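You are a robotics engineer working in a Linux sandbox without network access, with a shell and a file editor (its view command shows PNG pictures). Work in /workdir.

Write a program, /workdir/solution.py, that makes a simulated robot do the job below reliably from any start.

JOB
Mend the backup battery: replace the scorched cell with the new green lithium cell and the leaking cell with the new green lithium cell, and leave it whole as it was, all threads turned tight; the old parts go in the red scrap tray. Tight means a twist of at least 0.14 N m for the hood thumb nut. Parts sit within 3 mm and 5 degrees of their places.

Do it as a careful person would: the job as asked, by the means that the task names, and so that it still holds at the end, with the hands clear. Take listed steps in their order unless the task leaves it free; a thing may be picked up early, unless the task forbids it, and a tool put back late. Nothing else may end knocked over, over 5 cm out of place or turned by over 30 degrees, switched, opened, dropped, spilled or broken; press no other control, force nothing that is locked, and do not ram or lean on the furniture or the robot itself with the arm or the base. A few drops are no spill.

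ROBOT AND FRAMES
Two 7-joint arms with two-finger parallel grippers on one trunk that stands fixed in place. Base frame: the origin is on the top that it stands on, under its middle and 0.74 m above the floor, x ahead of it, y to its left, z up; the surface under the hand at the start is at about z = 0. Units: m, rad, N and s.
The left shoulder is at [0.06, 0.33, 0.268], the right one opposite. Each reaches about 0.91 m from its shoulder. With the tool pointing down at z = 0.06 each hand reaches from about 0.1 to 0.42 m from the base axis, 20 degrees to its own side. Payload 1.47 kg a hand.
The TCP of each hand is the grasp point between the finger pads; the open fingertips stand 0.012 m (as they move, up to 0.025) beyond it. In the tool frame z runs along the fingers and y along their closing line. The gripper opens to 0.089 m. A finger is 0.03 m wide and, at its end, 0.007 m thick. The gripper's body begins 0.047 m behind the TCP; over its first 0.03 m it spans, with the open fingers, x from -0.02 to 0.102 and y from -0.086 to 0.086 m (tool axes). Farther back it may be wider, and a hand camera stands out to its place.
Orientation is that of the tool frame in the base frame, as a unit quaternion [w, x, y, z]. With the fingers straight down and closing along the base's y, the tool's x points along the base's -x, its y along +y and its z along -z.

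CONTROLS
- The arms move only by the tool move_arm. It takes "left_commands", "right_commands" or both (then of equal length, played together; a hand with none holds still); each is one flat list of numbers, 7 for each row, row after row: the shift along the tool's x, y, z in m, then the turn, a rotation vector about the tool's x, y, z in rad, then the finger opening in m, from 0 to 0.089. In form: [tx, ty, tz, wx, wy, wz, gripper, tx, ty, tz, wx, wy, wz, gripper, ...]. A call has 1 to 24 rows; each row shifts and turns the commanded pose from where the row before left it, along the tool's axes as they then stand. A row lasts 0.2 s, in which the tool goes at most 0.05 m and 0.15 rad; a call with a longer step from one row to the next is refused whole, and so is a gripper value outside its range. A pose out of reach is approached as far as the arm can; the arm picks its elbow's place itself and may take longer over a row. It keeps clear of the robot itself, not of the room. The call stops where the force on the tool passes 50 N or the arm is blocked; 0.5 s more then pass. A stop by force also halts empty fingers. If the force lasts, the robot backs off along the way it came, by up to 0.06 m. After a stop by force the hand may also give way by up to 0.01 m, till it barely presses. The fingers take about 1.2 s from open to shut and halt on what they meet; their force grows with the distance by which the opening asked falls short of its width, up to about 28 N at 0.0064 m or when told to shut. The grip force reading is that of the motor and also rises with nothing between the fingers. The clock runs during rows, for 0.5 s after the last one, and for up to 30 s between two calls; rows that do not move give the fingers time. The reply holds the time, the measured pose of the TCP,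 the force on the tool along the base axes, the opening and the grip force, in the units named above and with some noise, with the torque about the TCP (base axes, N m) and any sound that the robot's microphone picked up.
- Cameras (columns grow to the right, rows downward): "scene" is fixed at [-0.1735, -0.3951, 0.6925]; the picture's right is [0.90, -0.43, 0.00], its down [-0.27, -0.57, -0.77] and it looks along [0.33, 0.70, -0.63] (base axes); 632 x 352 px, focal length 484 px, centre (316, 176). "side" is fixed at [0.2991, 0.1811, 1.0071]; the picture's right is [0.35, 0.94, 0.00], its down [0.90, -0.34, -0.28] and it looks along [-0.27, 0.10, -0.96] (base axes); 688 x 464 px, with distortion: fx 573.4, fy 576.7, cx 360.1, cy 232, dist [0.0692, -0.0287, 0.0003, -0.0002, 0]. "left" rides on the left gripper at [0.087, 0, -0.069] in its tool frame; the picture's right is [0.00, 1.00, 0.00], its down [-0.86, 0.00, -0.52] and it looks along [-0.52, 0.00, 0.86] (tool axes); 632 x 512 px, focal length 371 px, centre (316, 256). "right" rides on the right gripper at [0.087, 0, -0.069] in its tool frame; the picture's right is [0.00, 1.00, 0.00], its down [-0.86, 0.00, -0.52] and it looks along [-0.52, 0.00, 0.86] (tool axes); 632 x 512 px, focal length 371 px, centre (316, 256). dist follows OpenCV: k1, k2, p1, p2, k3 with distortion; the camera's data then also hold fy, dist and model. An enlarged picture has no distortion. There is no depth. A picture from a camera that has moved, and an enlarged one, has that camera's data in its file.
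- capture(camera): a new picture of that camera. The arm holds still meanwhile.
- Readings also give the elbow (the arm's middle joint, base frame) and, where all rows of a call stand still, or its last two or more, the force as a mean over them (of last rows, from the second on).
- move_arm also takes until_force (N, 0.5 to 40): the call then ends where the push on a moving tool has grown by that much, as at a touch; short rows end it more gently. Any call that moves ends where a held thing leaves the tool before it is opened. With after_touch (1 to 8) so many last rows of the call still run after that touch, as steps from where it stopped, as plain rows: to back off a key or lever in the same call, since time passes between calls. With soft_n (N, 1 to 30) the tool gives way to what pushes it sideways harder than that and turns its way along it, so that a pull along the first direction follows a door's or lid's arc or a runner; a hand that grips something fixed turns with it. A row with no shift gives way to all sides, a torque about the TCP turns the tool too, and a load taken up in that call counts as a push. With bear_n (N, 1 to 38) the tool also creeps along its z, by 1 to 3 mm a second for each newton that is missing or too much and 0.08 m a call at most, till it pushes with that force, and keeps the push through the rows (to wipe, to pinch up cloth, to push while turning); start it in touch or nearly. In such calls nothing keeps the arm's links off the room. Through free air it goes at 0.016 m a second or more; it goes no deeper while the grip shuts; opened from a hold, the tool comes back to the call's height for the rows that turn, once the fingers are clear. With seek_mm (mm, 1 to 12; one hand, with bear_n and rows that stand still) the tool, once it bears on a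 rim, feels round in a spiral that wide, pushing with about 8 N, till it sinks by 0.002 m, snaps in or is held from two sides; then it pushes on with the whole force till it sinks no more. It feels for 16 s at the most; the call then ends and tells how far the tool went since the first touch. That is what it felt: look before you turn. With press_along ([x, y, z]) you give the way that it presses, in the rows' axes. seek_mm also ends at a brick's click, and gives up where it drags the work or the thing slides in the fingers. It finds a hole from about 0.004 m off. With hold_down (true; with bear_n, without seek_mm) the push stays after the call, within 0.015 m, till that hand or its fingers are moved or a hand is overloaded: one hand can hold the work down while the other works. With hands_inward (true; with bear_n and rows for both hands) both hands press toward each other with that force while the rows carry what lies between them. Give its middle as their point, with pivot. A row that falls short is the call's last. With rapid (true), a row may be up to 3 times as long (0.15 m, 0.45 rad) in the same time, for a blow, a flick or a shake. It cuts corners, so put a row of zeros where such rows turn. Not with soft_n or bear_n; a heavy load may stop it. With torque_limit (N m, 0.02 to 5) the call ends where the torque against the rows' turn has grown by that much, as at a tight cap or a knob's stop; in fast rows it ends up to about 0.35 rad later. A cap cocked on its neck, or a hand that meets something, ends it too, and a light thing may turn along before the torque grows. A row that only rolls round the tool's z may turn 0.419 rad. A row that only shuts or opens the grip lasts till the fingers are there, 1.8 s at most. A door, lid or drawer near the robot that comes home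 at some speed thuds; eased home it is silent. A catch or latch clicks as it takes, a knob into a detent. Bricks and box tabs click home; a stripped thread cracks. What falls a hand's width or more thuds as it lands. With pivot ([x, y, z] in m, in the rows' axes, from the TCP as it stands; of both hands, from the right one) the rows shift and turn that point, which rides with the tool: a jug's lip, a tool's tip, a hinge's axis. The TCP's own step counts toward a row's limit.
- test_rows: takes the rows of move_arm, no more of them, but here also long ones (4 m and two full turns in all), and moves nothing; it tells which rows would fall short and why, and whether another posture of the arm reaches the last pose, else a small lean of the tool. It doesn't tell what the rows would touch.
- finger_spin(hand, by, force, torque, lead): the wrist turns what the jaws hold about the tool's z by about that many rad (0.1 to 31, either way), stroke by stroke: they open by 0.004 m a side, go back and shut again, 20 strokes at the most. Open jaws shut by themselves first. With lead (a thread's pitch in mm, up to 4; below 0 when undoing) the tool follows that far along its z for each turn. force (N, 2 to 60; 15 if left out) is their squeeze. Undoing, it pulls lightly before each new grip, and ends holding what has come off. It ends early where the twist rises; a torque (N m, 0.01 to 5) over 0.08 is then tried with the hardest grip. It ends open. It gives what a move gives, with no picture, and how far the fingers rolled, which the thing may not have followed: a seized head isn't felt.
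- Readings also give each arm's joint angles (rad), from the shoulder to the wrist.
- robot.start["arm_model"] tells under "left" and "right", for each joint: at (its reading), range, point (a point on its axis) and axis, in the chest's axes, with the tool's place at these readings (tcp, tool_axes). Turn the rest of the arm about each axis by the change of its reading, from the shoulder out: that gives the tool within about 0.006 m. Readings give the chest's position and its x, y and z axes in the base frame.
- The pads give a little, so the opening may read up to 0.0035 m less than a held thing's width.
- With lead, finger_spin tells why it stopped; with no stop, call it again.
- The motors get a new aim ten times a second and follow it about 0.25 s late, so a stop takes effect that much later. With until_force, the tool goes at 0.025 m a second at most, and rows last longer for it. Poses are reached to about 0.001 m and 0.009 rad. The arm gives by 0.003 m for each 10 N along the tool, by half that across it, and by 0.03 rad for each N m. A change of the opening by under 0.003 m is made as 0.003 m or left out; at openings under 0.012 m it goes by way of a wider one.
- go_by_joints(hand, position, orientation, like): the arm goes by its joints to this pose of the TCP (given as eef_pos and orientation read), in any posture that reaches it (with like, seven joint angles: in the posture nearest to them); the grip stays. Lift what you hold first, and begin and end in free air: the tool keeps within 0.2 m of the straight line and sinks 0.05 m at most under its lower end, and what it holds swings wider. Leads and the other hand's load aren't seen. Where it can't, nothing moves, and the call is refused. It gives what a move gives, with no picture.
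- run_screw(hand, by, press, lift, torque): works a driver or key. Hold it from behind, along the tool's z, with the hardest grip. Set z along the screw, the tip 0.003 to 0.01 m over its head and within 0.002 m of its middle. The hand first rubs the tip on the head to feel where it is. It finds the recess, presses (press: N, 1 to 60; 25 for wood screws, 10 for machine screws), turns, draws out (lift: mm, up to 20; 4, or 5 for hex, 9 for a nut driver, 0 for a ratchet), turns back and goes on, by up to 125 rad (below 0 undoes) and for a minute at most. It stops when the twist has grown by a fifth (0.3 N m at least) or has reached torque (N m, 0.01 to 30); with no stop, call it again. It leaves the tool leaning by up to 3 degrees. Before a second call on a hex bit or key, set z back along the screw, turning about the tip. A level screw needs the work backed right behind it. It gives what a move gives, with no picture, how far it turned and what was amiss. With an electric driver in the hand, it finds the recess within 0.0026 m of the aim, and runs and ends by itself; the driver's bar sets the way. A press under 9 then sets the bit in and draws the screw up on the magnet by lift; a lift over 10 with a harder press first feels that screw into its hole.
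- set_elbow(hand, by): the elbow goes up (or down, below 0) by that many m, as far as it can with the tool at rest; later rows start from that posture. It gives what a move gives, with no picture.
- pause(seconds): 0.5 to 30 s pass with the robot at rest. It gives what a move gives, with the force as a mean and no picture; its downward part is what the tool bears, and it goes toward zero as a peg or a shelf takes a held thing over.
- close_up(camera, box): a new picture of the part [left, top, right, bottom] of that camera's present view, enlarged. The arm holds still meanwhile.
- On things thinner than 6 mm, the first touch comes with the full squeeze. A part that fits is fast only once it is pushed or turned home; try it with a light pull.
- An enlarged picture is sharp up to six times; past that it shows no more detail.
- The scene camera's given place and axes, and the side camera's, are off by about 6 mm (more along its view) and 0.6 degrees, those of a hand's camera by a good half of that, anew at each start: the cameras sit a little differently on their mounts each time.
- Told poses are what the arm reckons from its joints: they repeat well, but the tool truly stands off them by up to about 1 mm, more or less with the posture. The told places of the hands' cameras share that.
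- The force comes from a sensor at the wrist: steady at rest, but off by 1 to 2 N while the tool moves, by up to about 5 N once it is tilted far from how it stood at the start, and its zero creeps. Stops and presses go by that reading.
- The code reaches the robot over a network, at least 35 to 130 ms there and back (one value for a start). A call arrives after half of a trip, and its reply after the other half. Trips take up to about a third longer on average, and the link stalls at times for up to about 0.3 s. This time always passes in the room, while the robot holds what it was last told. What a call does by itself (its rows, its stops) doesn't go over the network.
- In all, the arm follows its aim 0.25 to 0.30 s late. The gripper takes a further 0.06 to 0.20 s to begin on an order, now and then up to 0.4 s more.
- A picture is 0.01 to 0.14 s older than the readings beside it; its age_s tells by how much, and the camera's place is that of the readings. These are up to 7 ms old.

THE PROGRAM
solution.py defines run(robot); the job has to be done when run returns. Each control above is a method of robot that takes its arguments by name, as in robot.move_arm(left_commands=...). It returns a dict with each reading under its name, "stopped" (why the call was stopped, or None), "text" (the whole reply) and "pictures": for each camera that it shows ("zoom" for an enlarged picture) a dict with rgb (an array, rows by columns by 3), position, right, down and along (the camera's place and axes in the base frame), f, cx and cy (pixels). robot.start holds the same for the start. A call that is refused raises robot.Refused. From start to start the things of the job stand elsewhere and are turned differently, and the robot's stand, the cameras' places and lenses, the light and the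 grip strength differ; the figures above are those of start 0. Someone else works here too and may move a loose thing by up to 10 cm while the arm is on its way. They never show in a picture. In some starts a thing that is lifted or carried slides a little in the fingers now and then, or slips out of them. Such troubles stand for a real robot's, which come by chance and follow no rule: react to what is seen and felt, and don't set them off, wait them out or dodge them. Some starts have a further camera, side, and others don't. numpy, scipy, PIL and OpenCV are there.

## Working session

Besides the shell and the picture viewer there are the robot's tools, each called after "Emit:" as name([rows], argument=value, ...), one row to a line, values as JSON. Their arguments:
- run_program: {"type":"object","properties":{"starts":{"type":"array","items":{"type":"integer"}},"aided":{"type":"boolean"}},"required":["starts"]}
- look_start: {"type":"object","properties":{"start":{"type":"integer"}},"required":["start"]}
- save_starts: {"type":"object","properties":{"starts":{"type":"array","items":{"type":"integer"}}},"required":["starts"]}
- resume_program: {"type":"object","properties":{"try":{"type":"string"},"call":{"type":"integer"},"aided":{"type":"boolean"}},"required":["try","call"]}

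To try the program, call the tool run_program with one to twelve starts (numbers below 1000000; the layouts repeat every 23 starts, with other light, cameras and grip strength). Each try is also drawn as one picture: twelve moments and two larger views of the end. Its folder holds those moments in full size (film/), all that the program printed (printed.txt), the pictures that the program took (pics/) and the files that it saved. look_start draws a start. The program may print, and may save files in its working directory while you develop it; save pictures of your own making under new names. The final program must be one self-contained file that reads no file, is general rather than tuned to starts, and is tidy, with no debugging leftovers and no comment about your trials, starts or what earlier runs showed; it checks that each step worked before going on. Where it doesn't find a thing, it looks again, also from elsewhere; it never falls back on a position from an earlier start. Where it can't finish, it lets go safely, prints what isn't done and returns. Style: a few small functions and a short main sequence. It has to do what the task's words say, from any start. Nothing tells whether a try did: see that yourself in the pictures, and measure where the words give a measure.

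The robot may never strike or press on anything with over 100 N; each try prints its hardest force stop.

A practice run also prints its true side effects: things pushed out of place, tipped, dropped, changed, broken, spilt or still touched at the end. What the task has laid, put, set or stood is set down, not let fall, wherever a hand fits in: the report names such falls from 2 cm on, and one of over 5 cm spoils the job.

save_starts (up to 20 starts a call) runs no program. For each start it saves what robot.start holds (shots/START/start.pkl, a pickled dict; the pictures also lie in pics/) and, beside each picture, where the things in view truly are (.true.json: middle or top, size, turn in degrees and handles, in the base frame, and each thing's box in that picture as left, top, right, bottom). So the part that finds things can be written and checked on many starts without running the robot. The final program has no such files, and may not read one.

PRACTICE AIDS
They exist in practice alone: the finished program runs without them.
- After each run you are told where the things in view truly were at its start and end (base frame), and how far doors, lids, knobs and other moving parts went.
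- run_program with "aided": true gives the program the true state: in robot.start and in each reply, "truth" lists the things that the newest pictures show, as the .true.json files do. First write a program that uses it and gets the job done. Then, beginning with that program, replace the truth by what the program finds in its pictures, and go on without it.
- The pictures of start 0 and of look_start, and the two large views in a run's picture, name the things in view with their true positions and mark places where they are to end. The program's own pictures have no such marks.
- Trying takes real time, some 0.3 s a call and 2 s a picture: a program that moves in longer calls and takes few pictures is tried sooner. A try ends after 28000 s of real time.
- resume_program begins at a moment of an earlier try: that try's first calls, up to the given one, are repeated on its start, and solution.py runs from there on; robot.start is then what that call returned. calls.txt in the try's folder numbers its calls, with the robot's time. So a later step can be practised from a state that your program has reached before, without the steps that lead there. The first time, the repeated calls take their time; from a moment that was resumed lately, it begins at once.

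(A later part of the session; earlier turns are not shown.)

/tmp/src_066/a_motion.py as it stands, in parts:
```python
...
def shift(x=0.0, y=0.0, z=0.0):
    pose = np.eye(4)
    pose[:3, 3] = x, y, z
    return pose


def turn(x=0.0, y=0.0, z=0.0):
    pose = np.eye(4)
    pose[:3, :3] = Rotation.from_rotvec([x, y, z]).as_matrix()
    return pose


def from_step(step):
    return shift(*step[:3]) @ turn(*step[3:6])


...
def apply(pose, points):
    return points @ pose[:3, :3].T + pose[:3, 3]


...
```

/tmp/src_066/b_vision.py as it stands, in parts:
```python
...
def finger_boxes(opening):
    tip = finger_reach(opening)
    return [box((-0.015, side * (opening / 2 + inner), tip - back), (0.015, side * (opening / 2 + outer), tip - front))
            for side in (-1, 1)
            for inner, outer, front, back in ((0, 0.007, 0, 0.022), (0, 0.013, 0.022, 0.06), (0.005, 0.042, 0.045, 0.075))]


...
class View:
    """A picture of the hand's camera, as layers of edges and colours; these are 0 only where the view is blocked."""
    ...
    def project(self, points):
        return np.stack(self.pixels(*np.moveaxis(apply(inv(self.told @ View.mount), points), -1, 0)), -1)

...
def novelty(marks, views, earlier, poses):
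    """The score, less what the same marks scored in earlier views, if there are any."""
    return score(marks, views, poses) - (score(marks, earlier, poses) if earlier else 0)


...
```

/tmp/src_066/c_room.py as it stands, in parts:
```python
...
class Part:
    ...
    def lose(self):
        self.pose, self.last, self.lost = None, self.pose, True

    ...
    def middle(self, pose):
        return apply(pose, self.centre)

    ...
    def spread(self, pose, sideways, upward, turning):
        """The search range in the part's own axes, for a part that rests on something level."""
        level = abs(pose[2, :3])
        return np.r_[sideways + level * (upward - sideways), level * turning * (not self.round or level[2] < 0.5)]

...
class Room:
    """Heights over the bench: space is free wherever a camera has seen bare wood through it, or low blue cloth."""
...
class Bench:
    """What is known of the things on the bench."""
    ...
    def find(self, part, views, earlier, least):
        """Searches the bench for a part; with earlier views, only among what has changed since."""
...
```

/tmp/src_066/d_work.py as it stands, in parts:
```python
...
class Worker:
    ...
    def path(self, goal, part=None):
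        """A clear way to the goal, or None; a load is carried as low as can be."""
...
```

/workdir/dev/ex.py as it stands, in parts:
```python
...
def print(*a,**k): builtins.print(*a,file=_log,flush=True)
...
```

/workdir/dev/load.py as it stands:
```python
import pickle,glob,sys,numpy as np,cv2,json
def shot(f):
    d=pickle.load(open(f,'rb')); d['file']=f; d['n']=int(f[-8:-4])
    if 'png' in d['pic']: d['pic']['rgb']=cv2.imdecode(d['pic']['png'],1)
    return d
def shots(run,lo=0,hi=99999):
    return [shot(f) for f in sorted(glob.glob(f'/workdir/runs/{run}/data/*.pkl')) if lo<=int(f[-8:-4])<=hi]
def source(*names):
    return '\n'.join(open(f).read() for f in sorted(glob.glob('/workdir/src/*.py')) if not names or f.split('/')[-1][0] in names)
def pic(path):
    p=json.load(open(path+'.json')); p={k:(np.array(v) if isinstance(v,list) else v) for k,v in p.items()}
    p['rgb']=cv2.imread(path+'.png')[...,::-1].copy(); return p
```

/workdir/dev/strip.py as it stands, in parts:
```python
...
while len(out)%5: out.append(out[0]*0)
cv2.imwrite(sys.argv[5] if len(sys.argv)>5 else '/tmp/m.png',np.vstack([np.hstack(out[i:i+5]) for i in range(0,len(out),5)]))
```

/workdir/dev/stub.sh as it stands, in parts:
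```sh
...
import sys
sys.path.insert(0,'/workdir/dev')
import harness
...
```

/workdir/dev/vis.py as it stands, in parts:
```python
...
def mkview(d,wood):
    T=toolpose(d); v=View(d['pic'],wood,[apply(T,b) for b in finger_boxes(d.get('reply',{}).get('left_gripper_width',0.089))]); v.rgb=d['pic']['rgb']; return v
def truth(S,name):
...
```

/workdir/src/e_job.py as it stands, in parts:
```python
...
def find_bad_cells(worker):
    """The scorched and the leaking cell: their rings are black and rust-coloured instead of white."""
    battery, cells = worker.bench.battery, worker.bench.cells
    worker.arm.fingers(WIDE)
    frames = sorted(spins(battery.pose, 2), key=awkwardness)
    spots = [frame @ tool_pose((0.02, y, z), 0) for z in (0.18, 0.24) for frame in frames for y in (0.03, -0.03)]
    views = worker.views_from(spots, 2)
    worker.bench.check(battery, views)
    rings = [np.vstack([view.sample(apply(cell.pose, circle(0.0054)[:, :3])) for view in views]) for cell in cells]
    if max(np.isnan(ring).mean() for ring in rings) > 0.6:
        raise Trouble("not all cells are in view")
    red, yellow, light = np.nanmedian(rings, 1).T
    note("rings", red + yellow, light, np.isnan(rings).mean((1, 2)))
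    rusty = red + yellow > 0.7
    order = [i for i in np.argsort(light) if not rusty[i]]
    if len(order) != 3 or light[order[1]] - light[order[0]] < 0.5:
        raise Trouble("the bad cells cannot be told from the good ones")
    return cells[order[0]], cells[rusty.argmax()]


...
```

```bash
cd /workdir && sed -n 130,190p runs/067_start616/log.txt | cut -c1-200 | grep -v "capture$"; sed -n 200,260p runs/067_start616/log.txt | cut -c1-150 | grep -v "capture$" | head -40
```

```text
#170 179/178 move l 1  p [0.2323, 0.5862, 0.0507] F [-0.1, -0.2, 0.5] Tz -0.04 w 0.0348 J [-1.3, 0.9, 0.7, 1.9, 2.4, -1.3, -3.0] 
#171 181/179 move l 4 {'until_force': 12} p [0.232, 0.586, 0.0907] F [-0.2, -0.2, 0.5] Tz -0.03 w 0.0348 J [-1.3, 0.8, 0.7, 1.9, 2.5, -1.4, -3.0] 
confirm new cell 0.678 [-0.1517 -0.0299 -0.1733] [0.2119 0.5801 0.0648] -163.001
#174 182/180 move l 1  p [0.2322, 0.5861, 0.0907] F [-0.2, -0.2, 0.4] Tz -0.04 w 0.0348 J [-1.3, 0.8, 0.7, 1.9, 2.5, -1.4, -3.0] 
#176 183/181 move l 1  p [0.2322, 0.5861, 0.0907] F [-0.2, -0.1, 0.4] Tz -0.03 w 0.0348 J [-1.3, 0.8, 0.7, 1.9, 2.5, -1.4, -3.0] 
#178 184/181 move l 1  p [0.2322, 0.5861, 0.0907] F [-0.3, -0.1, 0.4] Tz -0.03 w 0.0348 J [-1.3, 0.8, 0.7, 1.9, 2.5, -1.4, -3.0] 
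===== battery 0 @178
   (1 tests failed; last: left hand would fall short: row 10, 11, 12, 13, 14 (row 10: the arm would meet the robot's body; short by 0.035 m and 0.175 rad; another posture of the arm reac)
#183 186/183 move l 1  p [0.2322, 0.5861, 0.0907] F [-0.1, -0.1, 0.4] Tz -0.02 w 0.0677 J [-1.3, 0.8, 0.7, 1.9, 2.5, -1.4, -3.0] 
   (1 tests failed; last: left hand would fall short: row 10, 11, 12, 13, 14 (row 10: the arm would meet the robot's body; short by 0.035 m and 0.175 rad; another posture of the arm reac)
#188 188/184 move l 1  p [0.2322, 0.5861, 0.0907] F [-0.1, -0.1, 0.4] Tz -0.02 w 0.0677 J [-1.3, 0.8, 0.7, 1.9, 2.5, -1.4, -3.0] 
#190 193/186 move l 18  p [0.1585, 0.1424, 0.1392] F [-0.1, -0.1, 0.0] Tz -0.01 w 0.0677 J [-1.1, 0.3, 2.4, 2.6, 2.8, -0.8, -0.5] 
#191 194/186 set_ l 0 {'by': 0.3} p [0.1587, 0.1425, 0.139] F [-0.1, 0.2, 0.2] Tz -0.01 w 0.0677 J [-1.4, 0.3, 2.6, 2.6, 3.0, -0.8, -0.6] 
#194 196/188 move l 4  p [0.1581, 0.1423, 0.1992] F [-0.1, 0.1, 0.0] Tz -0.01 w 0.0677 J [-1.2, 0.4, 2.5, 2.5, 2.9, -1.0, -0.5] 
#195 197/189 set_ l 0 {'by': 0.3} p [0.1583, 0.1423, 0.1991] F [0.0, 0.1, 0.3] Tz -0.01 w 0.0677 J [-1.4, 0.4, 2.6, 2.5, 2.9, -1.0, -0.6] 
confirm battery 0.539 [0.1492 0.2283 0.1945] [0.1112 0.1630 0.0002] 65.969
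   (1 tests failed; last: left hand would fall short: row 7, 8 (row 7: the arm would meet the robot's body; short by 0.009 m and 0.192 rad; another posture of the arm reaches the last po)
#201 198/191 move l 1  p [0.1582, 0.1423, 0.1991] F [0.0, 0.1, 0.1] Tz -0.01 w 0.0677 J [-1.4, 0.4, 2.6, 2.5, 2.9, -1.0, -0.6] 
#203 200/192 move l 3  p [0.1118, 0.1636, 0.1992] F [0.0, 0.0, 0.1] Tz 0.0 w 0.0677 J [-1.4, 0.5, 2.9, 2.6, 3.0, -1.1, -0.5] 
#204 go_by_joints REFUSED it found no way there; nothing moved
#205 205/194 move l 10 {'until_force': 4} p [0.1117, 0.1635, 0.0995] F [0.1, 0.1, 0.3] Tz 0.0 w 0.0677 J [-1.3, 0.3, 2.6, 2.7, 2.9, -0.7, -0.4] 
#206 206/195 move l 2  p [0.1116, 0.1633, 0.0997] F [0.2, 0.0, 0.2] Tz -0.01 w 0.0677 J [-1.3, 0.3, 2.6, 2.7, 2.9, -0.7, -0.4] 
   arrived [0.45 0.21 -0.54 2.77 -0.59 -1.88]
   between 0.476
#208 208/197 move l 1  p [0.1116, 0.1633, 0.0998] F [-1.8, -1.0, 0.1] Tz 0.02 w 0.052 J [-1.3, 0.3, 2.6, 2.7, 2.9, -0.7, -0.4] 
#209 210/200 move l 2 {'until_force': 12} p [0.1117, 0.1632, 0.1116] F [-0.2, -0.1, -8.8] Tz -0.01 w 0.052 J [-1.2, 0.4, 2.6, 2.7, 2.9, -0.8, -0.4] 
#211 214/205 move l 17  p [0.2903, 0.2982, 0.1759] F [0.0, 0.7, -8.6] Tz -0.01 w 0.052 J [-1.9, 0.4, 2.3, 2.4, 2.8, -1.0, -0.4] 
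#212 215/207 set_ l 0 {'by': 0.3} p [0.2906, 0.2981, 0.176] F [-0.3, 0.0, -8.8] Tz -0.01 w 0.052 J [-2.1, 0.3, 2.4, 2.4, 2.9, -1.0, -0.5] 
#213 218/211 move l 7 {'until_force': 4} p [0.2902, 0.2988, 0.1109] F [-0.2, 0.1, -9.0] Tz 0.0 w 0.052 J [-2.0, 0.2, 2.2, 2.5, 3.0, -0.7, -0.6] 
#214 219/212 move l 2  p [0.2902, 0.2986, 0.111] F [-0.3, 0.1, -9.0] Tz -0.01 w 0.052 J [-2.0, 0.2, 2.2, 2.5, 3.0, -0.7, -0.6] 
   arrived [0.92 0.17 0.64 0.02 -0.61 -0.54]
#215 222/215 move l 11 {'until_force': 4} p [0.2893, 0.2975, 0.1003] F [0.0, 0.1, -9.0] Tz -0.01 w 0.052 J [-2.0, 0.1, 2.2, 2.5, 3.0, -0.7, -0.6] STOP stopped in row 8 (left hand): the force on the to
   lower True 0.660
#216 223/216 move l 1  p [0.2906, 0.2978, 0.1] F [-0.2, 0.1, 0.0] Tz -0.01 w 0.068 J [-2.0, 0.1, 2.2, 2.5, 3.0, -0.7, -0.6] 
#217 225/217 move l 5 {'until_force': 12} p [0.2907, 0.2979, 0.1397] F [-0.1, 0.0, 0.0] Tz -0.01 w 0.068 J [-2.0, 0.3, 2.3, 2.5, 2.9, -0.8, -0.5] 
confirm battery 0.395 [0.5208 -0.3199 -0.0815] [0.2899 0.2966 -0.0001] 124.088
===== lay once new cell 0 @218
#220 227/218 move l 1  p [0.2908, 0.2978, 0.1397] F [-0.2, 0.1, 0.2] Tz -0.01 w 0.034 J [-2.0, 0.3, 2.3, 2.5, 2.9, -0.8, -0.5] 
#221 228/219 move l 1  p [0.2908, 0.2978, 0.1397] F [-0.1, 0.1, 0.1] Tz -0.01 w 0.034 J [-2.0, 0.3, 2.3, 2.5, 2.9, -0.8, -0.5] 
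#224 231/220 move l 11  p [0.2807, 0.4499, 0.1081] F [-0.1, -0.2, -0.2] Tz -0.01 w 0.034 J [-1.9, 0.7, 1.8, 2.6, 2.3, -1.0, -1.6] 
#225 232/221 set_ l 0 {'by': 0.3} p [0.2813, 0.45, 0.1084] F [-0.4, 0.0, 0.1] Tz -0.01 w 0.034 J [-2.1, 0.2, 1.8, 2.5, 2.8, -0.7, -2.1] 
#228 235/222 move l 6  p [0.1928, 0.4971, 0.1089] F [0.2, 0.1, 0.3] Tz -0.01 w 0.034 J [-2.6, 0.5, 2.0, 2.6, 2.5, -0.9, -2.1] 
#229 236/223 set_ l 0 {'by': 0.3} p [0.1931, 0.4967, 0.1087] F [-0.1, -0.1, 0.1] Tz -0.01 w 0.034 J [-3.0, 0.3, 2.3, 2.6, 2.9, -0.7, -2.6] 
confirm new cell 0.675 [-0.4757 0.0890 -0.5944] [0.2362 0.4730 0.0647] 106.946
#232 239/224 move l 9  p [0.2459, 0.4904, 0.1085] F [-0.1, -0.1, -0.1] Tz -0.05 w 0.034 J [-1.6, 0.8, 1.0, 2.1, 2.8, -1.3, -2.4] 
#233 240/225 set_ l 0 {'by': 0.3} p [0.2461, 0.4901, 0.1088] F [-0.1, -0.3, -0.1] Tz -0.06 w 0.034 J [-1.4, 0.6, 0.7, 2.0, 3.0, -1.2, -2.6] 
#234 243/226 move l 6 {'until_force': 4} p [0.2458, 0.4901, 0.0515] F [0.0, -0.1, 0.4] Tz -0.05 w 0.034 J [-1.5, 0.8, 0.8, 2.0, 2.8, -1.1, -2.5] 
#235 244/226 move l 2  p [0.2457, 0.4901, 0.0516] F [-0.1, -0.1, 0.4] Tz -0.05 w 0.034 J [-1.5, 0.8, 0.8, 2.0, 2.8, -1.1, -2.5] 
   arrived [-0.30 0.38 -0.36 2.37 -1.05 -0.78]
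#236 246/227 move l 1  p [0.2456, 0.4901, 0.0516] F [-0.1, 0.0, 0.5] Tz -0.06 w 0.018 J [-1.5, 0.8, 0.8, 2.0, 2.8, -1.1, -2.5] 
#237 247/227 move l 2 {'until_force': 12} p [0.2458, 0.4905, 0.063] F [0.0, -0.1, -0.4] Tz -0.06 w 0.018 J [-1.5, 0.8, 0.9, 2.1, 2.8, -1.2, -2.4] 
   (18 tests failed; last: left hand would fall short: row 5, 6, 7, 8 (row 5: joint 7 at its end (1 is at the shoulder); short by 0.004 m and 0.035 rad; another posture of the arm reaches)
#258 256/237 move l 24  p [0.0852, 0.5588, 0.1004] F [0.3, -0.4, 0.1] Tz 0.0 w 0.018 J [-0.9, 0.4, 0.4, 2.7, 2.1, -1.1, 0.1] 
#259 259/240 move l 6 {'until_force': 4} p [0.0888, 0.5616, 0.0439] F [0.1, -0.4, 0.3] Tz 0.0 w 0.018 J [-0.8, 0.7, 0.3, 2.6, 2.0, -1.1, 0.3] STOP stopped in row 6 (left hand): the arm was blocked (fo
   grip new cell 0.501 0.504 [-2.64 0.50 1.79]
#270 274/253 move l 2  p [0.1793, 0.5441, 0.0778] F [0.2, -0.1, -0.3] Tz -0.06 w 0.018 J [-1.3, 0.6, 0.5, 2.1, 2.8, -1.2, -3.0]  hardest press of base
#271 276/254 move l 2 {'until_force': 4} p [0.179, 0.5441, 0.0637] F [0.0, 0.0, -0.3] Tz -0.03 w 0.018 J [-1.3, 0.6, 0.5, 2.1, 2.8, -1.2, -3.0]  harde
#272 277/255 move l 2  p [0.179, 0.5442, 0.0639] F [0.0, 0.1, -0.2] Tz -0.04 w 0.018 J [-1.3, 0.6, 0.5, 2.1, 2.8, -1.2, -3.0]  hardest press of base, 
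   arrived [-0.12 0.08 0.13 2.14 -1.95 -0.00]
#273 279/256 move l 11 {'until_force': 4} p [0.1791, 0.5445, 0.0516] F [0.3, -0.1, 0.9] Tz -0.03 w 0.018 J [-1.5, 0.7, 0.7, 2.1, 2.6, -1.2, -2.8] STOP
   lower True -0.340
#274 280/257 move l 1  p [0.1789, 0.5445, 0.0516] F [-0.1, -0.1, 0.3] Tz -0.04 w 0.0348 J [-1.5, 0.7, 0.7, 2.1, 2.6, -1.2, -2.8]  hardest press of bas
#275 283/258 move l 5 {'until_force': 12} p [0.1787, 0.5434, 0.0915] F [0.0, 0.0, 0.1] Tz -0.04 w 0.0348 J [-1.6, 0.7, 0.9, 2.1, 2.6, -1.3, -2.8]  har
confirm new cell 0.566 [-1.69 -1.18 -0.48] [0.1623 0.5310 0.0645] 39.489
#277 284/259 move l 2  p [0.1786, 0.5444, 0.1701] F [0.0, -0.1, 0.0] Tz -0.04 w 0.0348 J [-1.8, 0.6, 1.1, 2.1, 2.7, -1.5, -2.8]  hardest press of base
#278 286/260 move l 4  p [0.1783, 0.5429, 0.2752] F [0.2, -0.1, 0.2] Tz -0.06 w 0.0348 J [-1.9, 0.3, 1.1, 1.9, 2.9, -1.7, -3.1]  left hand out of reac
#279 288/261 move l 9  p [0.1778, 0.5431, 0.2751] F [0.1, -0.1, 0.3] Tz -0.05 w 0.0348 J [-1.6, 0.2, 0.8, 1.9, 2.9, -1.6, -1.9]  hardest press of base
#280 289/261 move l 20  p [0.1782, 0.5429, 0.2895] F [0.1, 0.1, -0.1] Tz -0.04 w 0.0348 J [-1.3, 0.2, 0.4, 1.9, 3.0, -1.7, -2.1]  left hand out of rea
#281 294/263 go_b l 0 {'position': [0.25, 0.45, 0.38]} p [0.2495, 0.4496, 0.38] F [0.1, 0.2, 0.0] Tz -0.02 w 0.0348 J [-0.6, -0.8, -0.0, 2.3, -0.0, 1.
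#282 296/264 move l 1  p [0.25, 0.4499, 0.3799] F [-0.1, 0.2, 0.1] Tz -0.02 w 0.0887 J [-0.6, -0.8, -0.0, 2.3, -0.0, 1.7, -0.6]  hardest press of base
#284 300/266 move l 18  p [0.2606, 0.5152, 0.34] F [-0.1, -0.1, 0.0] Tz -0.02 w 0.0887 J [-1.1, -0.7, 0.3, 2.3, 0.2, 1.5, 0.9]  hardest press of base,
#287 303/268 move l 12  p [0.2923, 0.2822, 0.3391] F [0.2, 0.2, -0.2] Tz -0.02 w 0.0887 J [-0.9, -1.1, 0.5, 2.3, 0.5, 1.8, 1.1]  hardest press of base
#288 305/268 set_ l 0 {'by': 0.3} p [0.2919, 0.2818, 0.3391] F [0.2, 0.2, 0.2] Tz -0.02 w 0.0887 J [-0.2, -0.9, 0.2, 2.4, 0.2, 1.6, 1.6] 
#291 308/270 move l 12  p [0.2683, 0.0402, 0.3398] F [0.2, 0.1, 0.3] Tz -0.02 w 0.0887 J [-0.0, -0.6, 0.7, 2.1, 0.4, 1.5, 1.7]  hardest press of base,
#292 310/270 set_ l 0 {'by': 0.3} p [0.268, 0.0409, 0.3397] F [-0.2, 0.2, 0.1] Tz -0.02 w 0.0887 J [0.4, -0.5, 0.4, 2.1, 0.2, 1.5, 1.9] 
#295 313/272 move l 14  p [0.2856, -0.1457, 0.3402] F [-0.1, 0.2, 0.3] Tz -0.01 w 0.0887 J [0.6, 0.2, 0.6, 1.5, -0.1, 1.5, 1.1]  hardest press of base
#296 314/273 set_ l 0 {'by': 0.3} p [0.2858, -0.1454, 0.3402] F [-0.1, 0.3, 0.3] Tz -0.02 w 0.0887 J [0.6, 0.2, 0.6, 1.5, -0.1, 1.5, 1.1] 
#299 317/274 move l 10  p [0.403, 0.0175, 0.34] F [-0.2, 0.0, -0.1] Tz -0.02 w 0.0887 J [0.3, -0.1, 0.4, 1.8, 0.0, 1.4, 0.8]  hardest press of base, t
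#302 320/276 move l 8  p [0.4374, 0.2706, 0.3406] F [0.1, 0.1, 0.0] Tz -0.02 w 0.0887 J [0.1, -0.3, 0.0, 2.1, 0.0, 1.4, 0.1]  hardest press of base, t
#305 322/277 move l 8  p [0.368, 0.5108, 0.3405] F [0.0, -0.1, -0.1] Tz -0.03 w 0.0887 J [-0.1, -0.4, -0.4, 2.1, -0.2, 1.4, -0.5]  hardest press of ba
#308 326/279 move l 14  p [0.2912, 0.3665, 0.3402] F [-0.1, 0.2, -0.1] Tz -0.02 w 0.0887 J [0.3, -0.9, -0.3, 2.4, -0.2, 1.6, -1.3]  hardest press of b
#311 330/281 move l 12  p [0.271, 0.1287, 0.3396] F [-0.1, 0.1, -0.1] Tz -0.02 w 0.0887 J [0.5, -0.7, 0.2, 2.3, 0.1, 1.5, -0.9]  hardest press of base
#314 332/283 move l 8  p [0.254, -0.1229, 0.3392] F [0.0, 0.1, -0.2] Tz -0.02 w 0.0887 J [0.6, 0.1, 0.6, 1.7, -0.0, 1.4, -0.2]  hardest press of base,
#315 334/283 set_ l 0 {'by': 0.3} p [0.2542, -0.1226, 0.3393] F [-0.1, 0.3, -0.2] Tz -0.02 w 0.0887 J [0.6, 0.1, 0.6, 1.7, -0.0, 1.4, -0.2] 
confirm battery 0.550 [0.0680 -0.0331 0.2324] [0.2900 0.2966 0.0002] 124.113
confirm tray 0.805 [-0.4178 0.0212 -0.2475] [0.2031 -0.0286 0.0266] 86.426
confirm holder 0.656 [-0.1308 -0.0885 -0.2654] [0.1841 0.4190 0.0192] -94.963
confirm new cell 0.489 [1.66 1.18 0.39] [0.1640 0.5321 0.0649] 39.489
confirm new cell 0.529 [1.96 0.41 0.24] [0.2139 0.5805 0.0651] -163.001
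#318 338/289 move l 1  p [0.2542, -0.1226, 0.3392] F [-0.2, 0.2, -0.1] Tz -0.02 w 0.034 J [0.6, 0.1, 0.6, 1.7, -0.0, 1.4, -0.2]  hardest press of base
#319 339/289 move l 1  p [0.2542, -0.1226, 0.3392] F [-0.2, 0.2, 0.0] Tz -0.02 w 0.034 J [0.6, 0.1, 0.6, 1.7, -0.0, 1.4, -0.2]  hardest press of base,
#322 345/291 move l 24  p [0.2466, 0.397, 0.3394] F [0.3, -0.1, 0.1] Tz -0.02 w 0.034 J [-0.1, -1.0, -0.1, 2.4, -0.1, 1.7, -0.0]  hardest press of bas
#323 348/293 move l 11  p [0.1968, 0.4935, 0.1079] F [0.0, 0.2, 0.2] Tz -0.01 w 0.034 J [-0.5, -0.9, -0.5, 3.0, -0.5, 1.0, 0.2]  hardest press of base
#326 350/294 move l 5  p [0.1322, 0.5707, 0.1078] F [0.1, -0.1, -0.1] Tz -0.02 w 0.034 J [-0.6, -0.8, -0.8, 2.9, -0.6, 0.9, -0.1]  hardest press of ba
```

```bash
cd /workdir && sed -n 1100,1475p runs/067_start615/log.txt | grep "find old\|confirm old\|=====\|in seat? old" | cut -c1-330; cat dev/postures.py; sed -n 60,131p runs/067_start616/log.txt | cut -c1-190 | grep -v "capture$" | tail -42
```

```text
in seat? old cell 0.386 [4.45 -1.94 -5.84]
find old cell (260 126 31 up0.0: 0.36) (269 131 53 up0.0: 0.36) (266 128 11 up0.0: 0.34) (266 154 8 up0.0: 0.33) (254 144 27 up0.0: 0.32) (265 138 37 up1.0: 0.32) (277 99 41 up0.0: 0.32) (249 118 25 up0.0: 0.00) (252 122 23 up0.0: 0.00) (266 162 16 up0.0: 0.00)
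confirm old cell 0.419 [-0.0395 0.2857 -0.1550] [0.2620 0.1584 0.0308] 85.785
===== scrap old cell 2 @2980
in seat? old cell 0.377 [3.28 -2.48 -6.00]
confirm old cell 0.423 [-1.22 -0.04 1.24] [0.2608 0.1583 0.0321] 87.540
===== scrap old cell 3 @3019
in seat? old cell 0.384 [4.50 -2.94 -5.85]
confirm old cell 0.416 [0.75 0.18 0.63] [0.2615 0.1585 0.0327] 86.910
find old cell (240 158 6 up0.0: 0.35) (249 126 16 up0.0: 0.34) (233 71 6 up0.0: 0.34) (261 140 33 up0.0: 0.34) (253 146 15 up0.0: 0.33) (265 137 35 up1.0: 0.32) (270 98 12 up0.0: 0.00) (254 121 21 up0.0: 0.00) (262 69 9 up0.0: 0.00) (264 86 35 up0.0: 0.00)
confirm old cell 0.368 [-0.0186 0.1620 -0.3174] [0.2369 0.1257 0.0059] -95.352
===== scrap old cell 4 @3061
in seat? old cell 0.370 [2.61 -1.76 -6.00]
confirm old cell 0.392 [0.06 0.36 1.00] [0.2369 0.1260 0.0069] -95.277
find old cell (237 128 6 up0.0: 0.35) (275 151 26 up0.0: 0.34) (244 131 7 up0.0: 0.34) (233 70 6 up0.0: 0.33) (261 138 59 up0.0: 0.32) (264 138 36 up1.0: 0.31) (260 67 7 up0.0: 0.00) (271 158 12 up0.0: 0.00) (272 121 15 up0.0: 0.00) (258 163 12 up0.0: 0.00)
confirm old cell 0.340 [-0.68 -3.04 -2.16] [0.2394 0.1570 0.0041] 84.907
===== scrap old cell 5 @3102
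in seat? old cell 0.368 [4.14 -2.23 -5.99]
confirm old cell 0.375 [1.51 6.74 2.75] [0.2409 0.1638 0.0068] 84.301
find old cell (276 150 41 up0.0: 0.35) (253 148 12 up0.0: 0.34) (274 130 65 up0.0: 0.34) (238 131 7 up0.0: 0.34) (242 128 10 up0.0: 0.33) (240 113 8 up0.0: 0.33) (259 126 32 up0.0: 0.33) (234 91 6 up0.0: 0.32) (267 136 39 up1.0: 0.30) (263 119 10 up0.0: 0.00)
confirm old cell 0.414 [-0.0212 -0.0440 0.0404] [0.2607 0.1217 0.0407] -118.242
===== scrap old cell 6 @3141
in seat? old cell 0.384 [3.57 -0.49 -2.73]
confirm old cell 0.416 [-1.10 0.40 -1.57] [0.2596 0.1221 0.0391] -119.949
find old cell (259 125 31 up0.0: 0.36) (240 161 7 up0.0: 0.35) (238 131 7 up0.0: 0.34) (246 127 11 up0.0: 0.34) (261 147 32 up0.0: 0.34) (249 146 12 up0.0: 0.33) (287 178 6 up0.0: 0.32) (279 144 25 up0.0: 0.32) (265 139 33 up1.0: 0.32) (249 124 14 up0.0: 0.00)
confirm old cell 0.423 [-2.51 -7.87 0.37] [0.2588 0.1500 0.0319] 89.113
===== scrap old cell 7 @3181
in seat? old cell 0.377 [3.78 -1.90 -4.74]
confirm old cell 0.430 [0.51 1.67 -1.80] [0.2593 0.1517 0.0301] 89.094
import pickle,glob,numpy as np
R=[]
for f in glob.glob('shots/*/start.pkl'):
    s=pickle.load(open(f,'rb')); n=int(f.split('/')[1])
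    R.append([n,*s['left_eef_pos'],*s['left_joint angles'],*s['right_eef_pos'],*s['right_joint angles'],abs(s['left_orientation'][2]),abs(s['right_orientation'][2])])
R=np.array(R); names='n lx ly lz l1 l2 l3 l4 l5 l6 l7 rx ry rz r1 r2 r3 r4 r5 r6 r7 lq rq'.split()
print(len(R))
for i,k in enumerate(names[1:],1):
    o=np.argsort(R[:,i]); print(k,' '.join('%.2f(%d)'%(R[j,i],R[j,0]) for j in o[:3]),'| med %.2f |'%np.median(R[:,i]),' '.join('%.2f(%d)'%(R[j,i],R[j,0]) for j in o[-3:]))
#123 121/134 move l 2 {'until_force': 12} p [0.1109, 0.4616, 0.0432] F [-0.1, 0.2, -0.2] Tz 0.01 w 0.0177 J [-1.0, -0.5, 0.4, 3.1, -0.2, 0.9, 2.5] 
   grip new cell 0.641 0.642 [-0.16 -0.60 2.15]
#128 128/141 move l 24  p [0.1967, 0.6491, 0.09] F [-0.4, -0.5, -0.4] Tz 0.04 w 0.0177 J [-1.6, 0.0, -0.1, 2.7, -1.9, -0.5, 1.0] 
#129 130/142 move l 6  p [0.1784, 0.5798, 0.0546] F [0.2, -0.3, -1.2] Tz 0.0 w 0.0177 J [-1.7, 0.3, 0.0, 2.6, -2.3, -0.7, 0.5] 
   grip new cell 0.666 0.667 [0.64 -0.11 2.20]
#132 132/143 move l 2  p [0.1779, 0.5802, 0.0546] F [-0.2, -0.5, -0.8] Tz 0.03 w 0.0177 J [-1.7, 0.3, -0.0, 2.5, -2.3, -0.7, 0.6] 
#133 133/144 move l 2 {'until_force': 4} p [0.1781, 0.579, 0.0441] F [-0.1, 0.0, -0.7] Tz 0.0 w 0.0177 J [-1.8, 0.3, 0.0, 2.6, -2.3, -0.6, 0.5] 
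#134 134/144 move l 2  p [0.1778, 0.5797, 0.0443] F [-0.3, 0.1, -0.5] Tz -0.01 w 0.0177 J [-1.8, 0.3, 0.0, 2.6, -2.3, -0.6, 0.5] 
   arrived [0.38 0.14 -0.56 5.28 -4.33 4.04]
#135 136/146 move l 12 {'until_force': 4} p [0.1779, 0.5801, 0.0316] F [0.0, -0.3, 0.2] Tz 0.0 w 0.0177 J [-1.8, 0.3, 0.0, 2.6, -2.2, -0.6, 0.4] STOP stopped in row 9 (left hand): the force 
   lower True -0.029
#136 138/146 move l 1  p [0.1779, 0.5801, 0.0316] F [-0.1, -0.2, -0.1] Tz 0.0 w 0.0348 J [-1.8, 0.3, 0.0, 2.6, -2.2, -0.6, 0.4] 
#137 140/147 move l 4 {'until_force': 12} p [0.1774, 0.5794, 0.0719] F [-0.4, -0.3, -0.2] Tz 0.02 w 0.0348 J [-1.7, 0.2, -0.0, 2.6, -2.3, -0.7, 0.6] 
confirm new cell 0.675 [1.41 -0.63 -0.50] [0.2099 0.5768 0.0087] -5.148
#140 141/148 move l 1  p [0.1774, 0.5794, 0.0719] F [-0.3, -0.2, -0.1] Tz 0.01 w 0.0348 J [-1.7, 0.2, -0.0, 2.6, -2.3, -0.7, 0.6] 
#142 147/150 move l 24  p [0.1949, 0.6876, 0.0876] F [0.3, -0.1, 0.9] Tz 0.03 w 0.0348 J [-0.6, 0.6, -0.1, 2.1, 2.2, -1.0, -0.5] 
#143 149/151 move l 5  p [0.1955, 0.5681, 0.0714] F [0.1, -0.3, 0.7] Tz -0.02 w 0.0348 J [-0.5, 0.8, -0.0, 2.0, 2.6, -1.3, -0.3] 
#146 150/152 move l 3  p [0.1974, 0.5881, 0.0687] F [-0.2, -0.4, 0.7] Tz -0.04 w 0.0348 J [-0.6, 0.8, -0.0, 1.9, 2.6, -1.3, -0.3] 
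polarity 0.678 0.108
confirm new cell 0.683 [-0.91 -0.14 -1.39] [0.2090 0.5767 0.0073] -5.499
#149 152/153 move l 1  p [0.1974, 0.5879, 0.0688] F [-0.1, -0.2, 0.6] Tz -0.03 w 0.0348 J [-0.6, 0.8, -0.0, 1.9, 2.6, -1.3, -0.3] 
#151 153/154 move l 2  p [0.1953, 0.5781, 0.071] F [0.0, -0.2, 0.4] Tz -0.03 w 0.0348 J [-0.6, 0.8, -0.0, 1.9, 2.6, -1.3, -0.3] 
#152 155/155 move l 5 {'until_force': 4} p [0.1951, 0.5781, 0.0287] F [-0.2, -0.6, 0.4] Tz -0.05 w 0.0348 J [-0.6, 0.9, -0.0, 1.9, 2.6, -1.2, -0.2] 
#153 156/157 move l 2  p [0.1953, 0.5782, 0.0285] F [-0.2, -0.2, 0.3] Tz -0.03 w 0.0348 J [-0.6, 0.9, -0.0, 1.9, 2.6, -1.2, -0.2] 
   arrived [-0.11 0.22 0.36 -2.07 -4.88 -0.17]
   between 0.660
#155 158/161 move l 1  p [0.1953, 0.5782, 0.0285] F [-0.1, -0.3, 0.7] Tz -0.03 w 0.0177 J [-0.6, 0.9, -0.0, 1.9, 2.6, -1.2, -0.2] 
#156 159/162 move l 2 {'until_force': 12} p [0.1952, 0.5782, 0.0404] F [-0.2, -0.5, 0.2] Tz -0.05 w 0.0177 J [-0.6, 0.9, -0.0, 1.9, 2.6, -1.2, -0.2] 
   grip new cell 0.638 0.646 [-0.26 -0.77 0.62]
#160 167/169 move l 24  p [0.3842, 0.5759, 0.1183] F [-0.1, 0.2, -0.6] Tz -0.02 w 0.0177 J [-1.2, 0.7, 0.8, 1.7, 2.8, -1.1, -2.4] 
#161 169/171 move l 9  p [0.2325, 0.5864, 0.0878] F [0.1, -0.2, -0.2] Tz -0.04 w 0.0177 J [-1.4, 0.8, 0.8, 1.9, 2.4, -1.4, -3.0] 
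#162 170/172 set_ l 0 {'by': 0.3} p [0.2329, 0.5865, 0.0881] F [0.0, -0.2, -0.2] Tz -0.03 w 0.0177 J [-1.3, 0.8, 0.7, 1.9, 2.5, -1.4, -3.0] 
   grip new cell 0.604 0.604 [-1.09 0.00 0.37]
#165 172/174 move l 3  p [0.2324, 0.5862, 0.0638] F [0.2, -0.1, -0.2] Tz -0.03 w 0.0177 J [-1.3, 0.8, 0.7, 1.9, 2.5, -1.4, -3.0] 
#166 173/174 set_ l 0 {'by': 0.3} p [0.2324, 0.5862, 0.0639] F [0.2, -0.2, -0.2] Tz -0.04 w 0.0177 J [-1.3, 0.8, 0.7, 1.9, 2.5, -1.4, -3.0] 
#167 174/175 move l 1 {'until_force': 4} p [0.2324, 0.5862, 0.0639] F [0.3, -0.1, -0.2] Tz -0.03 w 0.0177 J [-1.3, 0.8, 0.7, 1.9, 2.5, -1.4, -3.0] 
#168 175/176 move l 2  p [0.2324, 0.5862, 0.0639] F [0.1, -0.2, -0.2] Tz -0.03 w 0.0177 J [-1.3, 0.8, 0.7, 1.9, 2.5, -1.4, -3.0] 
   arrived [-0.27 0.06 -0.62 -0.39 -2.57 -5.00]
#169 178/177 move l 12 {'until_force': 4} p [0.2323, 0.5862, 0.0508] F [0.0, -0.3, 1.0] Tz -0.05 w 0.0177 J [-1.3, 0.9, 0.7, 1.9, 2.4, -1.3, -3.0] STOP stopped in row 9 (left hand): the forc
   lower True -0.435
#170 179/178 move l 1  p [0.2323, 0.5862, 0.0507] F [-0.1, -0.2, 0.5] Tz -0.04 w 0.0348 J [-1.3, 0.9, 0.7, 1.9, 2.4, -1.3, -3.0] 
#171 181/179 move l 4 {'until_force': 12} p [0.232, 0.586, 0.0907] F [-0.2, -0.2, 0.5] Tz -0.03 w 0.0348 J [-1.3, 0.8, 0.7, 1.9, 2.5, -1.4, -3.0] 
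```

```bash
cd /workdir && cat src/b_vision.py
```

```text
# Colour classes: least and greatest log(red/green), log(green/blue) and log brightness.
COLOURS = {
    "wood": ((0.11, 0.245, -2.0), (0.23, 0.415, 2.0)),
    "grey": ((-0.08, -0.04, -0.45), (0.10, 0.20, 2.0)),
    "dark": ((-0.20, -0.15, -5.0), (0.20, 0.22, -0.4)),
    "black": ((-0.3, -0.3, -5.0), (0.5, 0.7, -0.35)),
    "green": ((-2.0, 0.18, -3.0), (-0.12, 1.0, 2.0)),
    "red": ((0.45, -0.25, -3.0), (2.5, 0.35, 2.0)),
    "brass": ((0.05, 0.55, -3.0), (0.75, 2.0, 2.0)),
    "blue": ((-2.5, -2.0, -3.0), (-0.09, 0.11, 2.0)),
    "not wood": ((0.07, 0.19, -5.0), (0.28, 0.48, 2.0)),
}
WOOD = np.array([0.17, 0.33, 0.0], np.float32)
BINS, UP = 8, (0, 0, 1)
rng = np.random.default_rng(0)


def marks_at(points, tangents, normals, colour=None, bulge=0.0):
    """Rows of place, direction, facing, outline offset and picture layer (-1 for an edge)."""
    layer = BINS + list(COLOURS).index(colour) if colour else -1
    return np.hstack([*np.broadcast_arrays(points, tangents, normals), np.full((len(points), 2), (bulge, layer))])


def circle(size, z=0.0, colour=None, wall=False, count=24):
    angles = np.arange(count) * 2 * np.pi / count
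    out = np.c_[np.cos(angles), np.sin(angles), 0 * angles]
    return marks_at(out * size + (0, 0, z), np.cross(UP, out), out if wall else UP, colour)


def line(a, b, colour=None, bulge=0.0, count=12):
    return marks_at(np.linspace(a, b, count + 2)[1:-1], np.subtract(b, a), UP, colour, bulge)


def rectangle(length, width, z=0.0, colour=None):
    corners = np.array([(1, 1, 2), (1, -1, 2), (-1, -1, 2), (-1, 1, 2)]) * (length, width, z) / 2
    return np.vstack([line(a, b, colour, count=int(6 + 70 * norm(a - b))) for a, b in zip(corners, np.roll(corners, 1, 0))])


def walls(size, top, bottom, colour=None):
    return np.vstack([line((0, 0, top), (0, 0, bottom), colour, bulge, 8) for bulge in (size, -size)])


def bands(size, heights, colour=None, count=12):
    return np.vstack([circle(size, z, colour, True, count) for z in heights])


def moved(marks, *offset):
    return marks + np.r_[offset, np.zeros(8)]


def beneath(*marks):
    return np.vstack(marks) * np.where(np.arange(11) == 8, -1, 1)


def pair(marks, spacing):
    return np.vstack([moved(marks, x, 0, 0) for x in (-spacing, spacing)])


def box(low, high, step=0.006):
    """Points on the faces of a box."""
    axes = [np.linspace(a, b, int(abs(b - a) / step) + 2) for a, b in zip(low, high)]
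    points = np.stack(np.meshgrid(*axes), -1).reshape(-1, 3)
    return points[(np.isclose(points, low) | np.isclose(points, high)).any(1)]


def finger_reach(opening):
    return np.interp(opening, [0.02, 0.04, 0.055, 0.07, WIDE], [0.0253, 0.0243, 0.0221, 0.0189, 0.0125])


def finger_boxes(opening):
    tip = finger_reach(opening)
    return [box((-0.015, side * (opening / 2 + inner), tip - back), (0.015, side * (opening / 2 + outer), tip - front))
            for side in (-1, 1)
            for inner, outer, front, back in ((0, 0.007, 0, 0.022), (0, 0.013, 0.022, 0.06), (0.005, 0.042, 0.045, 0.075))]


@functools.cache
def hand_points(opening):
    """Points on the fingers, their knuckles, the gripper's body, the camera and the wrist."""
    knuckles = 0.052 + 0.38 * opening
    return np.vstack([*finger_boxes(opening), box((-0.02, -knuckles, -0.077), (0.02, knuckles, -0.04)),
                      box((-0.02, -0.055, -0.077), (0.04, 0.055, -0.047)), box((0.04, -0.023, -0.105), (0.118, 0.023, -0.052)),
                      box((-0.06, -0.048, -0.33), (0.048, 0.048, -0.077), 0.015)])


@functools.cache
def hand_corners(opening):
    return hand_points(opening)[ConvexHull(hand_points(opening)).vertices]


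def chroma(rgb):
    light = np.log(cv2.GaussianBlur(rgb.astype(np.float32), (0, 0), 1.0) + 6)
    return cv2.transform(light, np.array([(1, -1, 0), (0, 1, -1), (0, 1, 0)], np.float32))


def edge_layers(rgb):
    """How clearly an edge of each direction runs through each pixel, from 0 to 1."""
    smooth = cv2.GaussianBlur(rgb.astype(np.float32), (0, 0), 0.9)
    gx, gy = (cv2.Sobel(smooth, -1, *order) / 8 for order in ((1, 0), (0, 1)))
    xx, xy, yy = (cv2.transform(a * b, np.ones((1, 3))) for a, b in ((gx, gx), (gx, gy), (gy, gy)))
    nearby = cv2.blur(cv2.dilate(xx + yy, np.ones((5, 5))), (5, 5)) + (1.5 + 0.025 * smooth[..., 1]) ** 2
    angles = np.arange(BINS, dtype=np.float32) * np.float32(2 * np.pi / BINS)
    layers = [np.maximum((xx - yy) * np.cos(a) + 2 * xy * np.sin(a), 0) / nearby for a in angles]
    return [0.8 * layer + 0.6 * cv2.GaussianBlur(layer, (0, 0), 3) for layer in layers]


class View:
    """A picture of the hand's camera, as layers of edges and colours; these are 0 only where the view is blocked."""
    mount, calibrated, FULL = np.eye(4), False, 180

    def __init__(self, picture, wood, hidden=()):
        self.told = shift(*picture["position"])
        self.told[:3, :3] = np.c_[picture["right"], picture["down"], picture["along"]]
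        self.focal, self.centre = float(picture["f"]), np.float32([picture["cx"], picture["cy"]]) - 0.5
        self.rgb, self.cast = picture["rgb"], wood - WOOD
        colour = chroma(self.rgb) - self.cast
        masks = {name: cv2.inRange(colour, *limits) / np.float32(255) for name, limits in COLOURS.items()}
        masks["brass"][self.rgb[..., 0] > 250] = 1
        masks = [cv2.blur(1 - mask if name.startswith("not") else mask, (3, 3)) for name, mask in masks.items()]
        self.layers = np.array([np.uint8(1.5 + View.FULL * layer) for layer in edge_layers(self.rgb) + masks])
        blind = np.pad(np.zeros(np.subtract(colour.shape[:2], 4), np.uint8), 2, constant_values=1)
        for points in hidden:
            cv2.fillConvexPoly(blind, cv2.convexHull(self.project(points).astype(np.int32)), 1)
        self.layers[:, cv2.dilate(blind, np.ones((5, 5))) > 0] = 0

    def shows(self, colour):
        return np.uint8(self.layers[BINS + list(COLOURS).index(colour)] > View.FULL / 2)

    def pixels(self, x, y, z):
        scale = self.focal / np.maximum(z, 0.005)
        return x * scale + self.centre[0], y * scale + self.centre[1]

    def project(self, points):
        return np.stack(self.pixels(*np.moveaxis(apply(inv(self.told @ View.mount), points), -1, 0)), -1)

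    def sample(self, points):
        """The colours at these points; NaN where the view is blocked."""
        colour = np.where(self.layers[0, ..., None], chroma(self.rgb) - self.cast, np.nan)
        pixels = np.float32(self.project(points)[None])
        return cv2.remap(colour, pixels, None, cv2.INTER_LINEAR, borderMode=cv2.BORDER_REPLICATE)[0]

    def match(self, marks, poses):
        """How well each mark shows at each pose, and how much it counts there."""
        seen, marks = np.float32(inv(self.told @ View.mount) @ poses)[:, :3].swapaxes(0, 1), np.float32(marks.T)
        point, tangent, normal = (seen[..., :3] @ marks[i:i + 3] for i in (0, 3, 6))
        point += seen[..., 3:]
        across = point[[1, 2, 0]] * tangent[[2, 0, 1]] - point[[2, 0, 1]] * tangent[[1, 2, 0]]
        height, width = self.layers.shape[1:]
        column, row = self.pixels(*point + across * (marks[9] / norm(across, axis=0)))
        direction = np.int32(np.arctan2(across[1], across[0]) * (BINS / np.pi) + BINS + 0.5) % BINS
        row = row.clip(0, height - 1) + height * np.where(marks[10] < 0, np.float32(direction), marks[10])
        value = cv2.remap(self.layers.reshape(-1, width), column.clip(0, width - 1), row, cv2.INTER_LINEAR)
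        facing = (-3 * (normal * point).sum(0) / norm(point, axis=0)).clip(np.float32(marks[9] != 0), 1)
        return (np.float32(value) - 1) / View.FULL, facing * (value > 0)


def wood_colour(pictures):
    """The colour of the bare bench, which tells the camera's colour cast."""
    views, ground = [View(picture, WOOD, hidden) for picture, hidden in pictures], box((0.1, -0.3, 0), (0.4, 0.55, 0), 0.01)
    rough = np.nanmedian(np.vstack([view.sample(ground) for view in views]), 0)
    pixels = np.vstack([chroma(view.rgb)[::4, ::4].reshape(-1, 3) for view in views])
    return np.median(pixels[(abs(pixels - rough)[:, :2] < 0.13).all(1)], 0)


def score(marks, views, poses):
    """Geometric mean of how well the edges and each of the colours show, for each pose."""
    layers = np.unique(marks[:, 10])
    groups = np.float32(marks[:, 10:] == layers)
    shown, counted = 0, 0.04 * len(views) * groups.sum(0)
    for view in views:
        value, weight = view.match(marks, poses)
        shown, counted = shown + (value * weight) @ groups, counted + weight @ groups
    shares = np.where(layers < 0, 1, groups.sum(0) / max(1, (marks[:, 10] >= 0).sum()))
    return np.exp(np.log(0.03 + shown / counted) @ shares / shares.sum())


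def novelty(marks, views, earlier, poses):
    """The score, less what the same marks scored in earlier views, if there are any."""
    return score(marks, views, poses) - (score(marks, earlier, poses) if earlier else 0)


def best_of(marks, views, poses, count, earlier=()):
    scores = np.concatenate([novelty(marks, views, earlier, poses[i:i + 200]) for i in range(0, len(poses), 200)])
    return np.argsort(-scores)[:count]


def fit(marks, views, guess, spread, tries=600):
    """The best pose within the spread (shifts and turns in the guess's axes) and its score."""
    def poses(steps):
        result = np.tile(np.eye(4), (len(steps), 1, 1))
        result[:, :3, 3], result[:, :3, :3] = steps[:, :3], Rotation.from_rotvec(steps[:, 3:]).as_matrix()
        return guess @ result

    spread = np.array(spread)
    steps = rng.uniform(-1, 1, (tries, 6)) * rng.uniform(0, 1, (tries, 1)) ** 0.5 * spread
    steps[0] = 0
    steps = steps[best_of(marks, views, poses(steps), 40)]
    scores = score(marks, views, poses(steps))
    for _ in range(150):
        a, b, leader = steps[rng.permutation(40)], steps[rng.permutation(40)], np.argsort(-scores)[rng.integers(8, size=40)]
        trial = (steps + rng.uniform(0.3, 1, (40, 1)) * (steps[leader] - steps) + 0.6 * (a - b)).clip(-spread, spread)
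        fresh = score(marks, views, poses(trial))
        steps[fresh > scores], scores = trial[fresh > scores], np.maximum(fresh, scores)
        if np.ptp(scores) < 0.001:
            break
    return poses(steps)[scores.argmax()], scores.max()


def calibrate(views, nuts):
    """Finds how the camera sits on its mount, from two nuts seen in many views; returns the pose of the battery under them."""
    values = np.r_[np.zeros(6), np.ravel(nuts)]
    for reach in (0.014, 0.004):
        View.mount, sights = from_step(values), []
        for view, i in itertools.product(views, (6, 9)):
            pose, quality = fit(NUT, [view], shift(*values[i:i + 3]), [reach] * 3 + [0] * 3, 2500)
            if quality > 0.55:
                sights.append((view, i, view.project(pose[:3, 3])))

        def misses(trial):
            View.mount = from_step(trial)
            pixels = [view.project(trial[i:i + 3]) - pixel for view, i, pixel in sights]
            return np.r_[np.ravel(pixels) / 0.4, trial[:6] / 0.006, (trial[8::3] - NUT_TOP) / 0.0006]

        values = least_squares(misses, values, x_scale=0.001, loss="soft_l1").x
    if len(sights) < 8 or np.percentile(abs(misses(values)), 80) > 2.5:
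        raise Trouble("the views of the battery do not agree")
    View.calibrated = True
    note("calibrated", len(sights), values[:6] * 1000, np.percentile(abs(misses(values)), [50, 80, 100]), norm(values[6:8] - values[9:11]))
    first, second = values[6:8], values[9:11]
    return shift(*(first + second) / 2) @ turn(z=np.arctan2(*(second - first)[::-1]))
```

```bash
cd /workdir && cat > /tmp/t615.py <<'E'
import sys; sys.path.insert(0,'/workdir/dev')
from load import *
def note(*a,**k): print(*[np.round(x,3) if isinstance(x,(np.ndarray,float,np.floating)) else x for x in a])
exec(source())
run='067_start615'
def views_of(S):
    out=[]
    for d in S:
        r=d['reply']; w_,x,y,z=r['left_orientation']
        T=from_step(np.r_[r['left_eef_pos'],Rotation.from_quat([x,y,z,w_]).as_rotvec()])
        out.append(View(d['pic'],S[-1]['state']['wood'],[apply(T,p) for p in finger_boxes(r['left_gripper_width'])]))
    return out
S=shots(run,2945,2979); st=S[-1]['state']; View.mount=st['mount']; print(len(S))
V=views_of(S); F=views_of([*shots(run,2216,2253)[:10],S[-1]])[:10]
b=Bench()
for p,(k,pose,m,seat) in zip(b.parts,st['parts']): p.pose,p.mounted,p.seat=pose,m,seat
c=[q for q in b.cells if not q.mounted][0]; c.lose()
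t=[o for d in S for o in d['truth'] if 'scorched' in o['name']][-1]; print(t)
for flip in (0,np.pi):
    g=shift(*t['centre'][:2])@turn(z=np.radians(t['yaw'])+flip+np.pi/2*0)@c.lying
    for a in (0,np.pi/2):
        g=shift(*t['centre'][:2])@turn(z=np.radians(t['yaw'])+flip+a)@c.lying
        p,q=fit(c.marks,V,g,c.spread(g,0.01,0.003,0.5)); print(flip,a,c.middle(p).round(3),p[:3,2].round(2),q,novelty(c.marks,V,F,p[None]))
b.room=Room(V); b.first_views=F
b.find(c,V,F,0.17)
ims=[]
for v in V:
    u,w=v.project(np.array(t['centre'])).astype(int)
    im=np.pad(v.rgb,((400,400),(400,400),(0,0)))[w+400-60:w+400+60,u+400-60:u+400+60]
    if im.shape[:2]==(120,120): ims.append(cv2.resize(im,None,fx=2.5,fy=2.5))
while len(ims)%5: ims.append(ims[0]*0)
cv2.imwrite('/tmp/m.png',np.vstack([np.hstack(ims[i:i+5]) for i in range(0,len(ims),5)])[...,::-1])
E
python3 /tmp/t615.py
```

```text
10
{'name': 'scorched cell', 'centre': [0.207, -0.005, 0.009], 'size': [0.018, 0.018, 0.065], 'yaw': 25.0, 'tilt': 90, 'foot_top_z': [-0.003, 0.022]}
0 0 [0.191 0.016 0.009] [ 1.   -0.06  0.  ] 0.30064423845715543 [0.06990422]
0 1.5707963267948966 [ 0.206 -0.005  0.009] [-0.38  0.92  0.  ] 0.4819721319074625 [0.3587822]
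3.141592653589793 0 [ 0.215 -0.025  0.009] [-1. -0.  0.] 0.2601646876485111 [0.10093579]
3.141592653589793 1.5707963267948966 [ 0.206 -0.005  0.009] [ 0.42 -0.91  0.  ] 0.452522092414126 [0.34297408]
find old cell (240 159 7 up0.0: 0.36) (260 126 32 up0.0: 0.35) (239 149 6 up0.0: 0.35) (237 130 6 up0.0: 0.35) (251 132 17 up0.0: 0.34) (265 134 67 up0.0: 0.33) (273 143 12 up0.0: 0.32) (265 139 29 up1.0: 0.32) (244 -60 7 up0.0: 0.30) (264 119 12 up0.0: 0.00)
   tumbled? 0.429 [-0.09  -0.996  0.   ] -2.587
   tumbled? 0.43 [-0.086 -0.996  0.028] -3.181
confirm old cell 0.397 [0. 0. 0.] [0.237 0.126 0.007] -95.165
```

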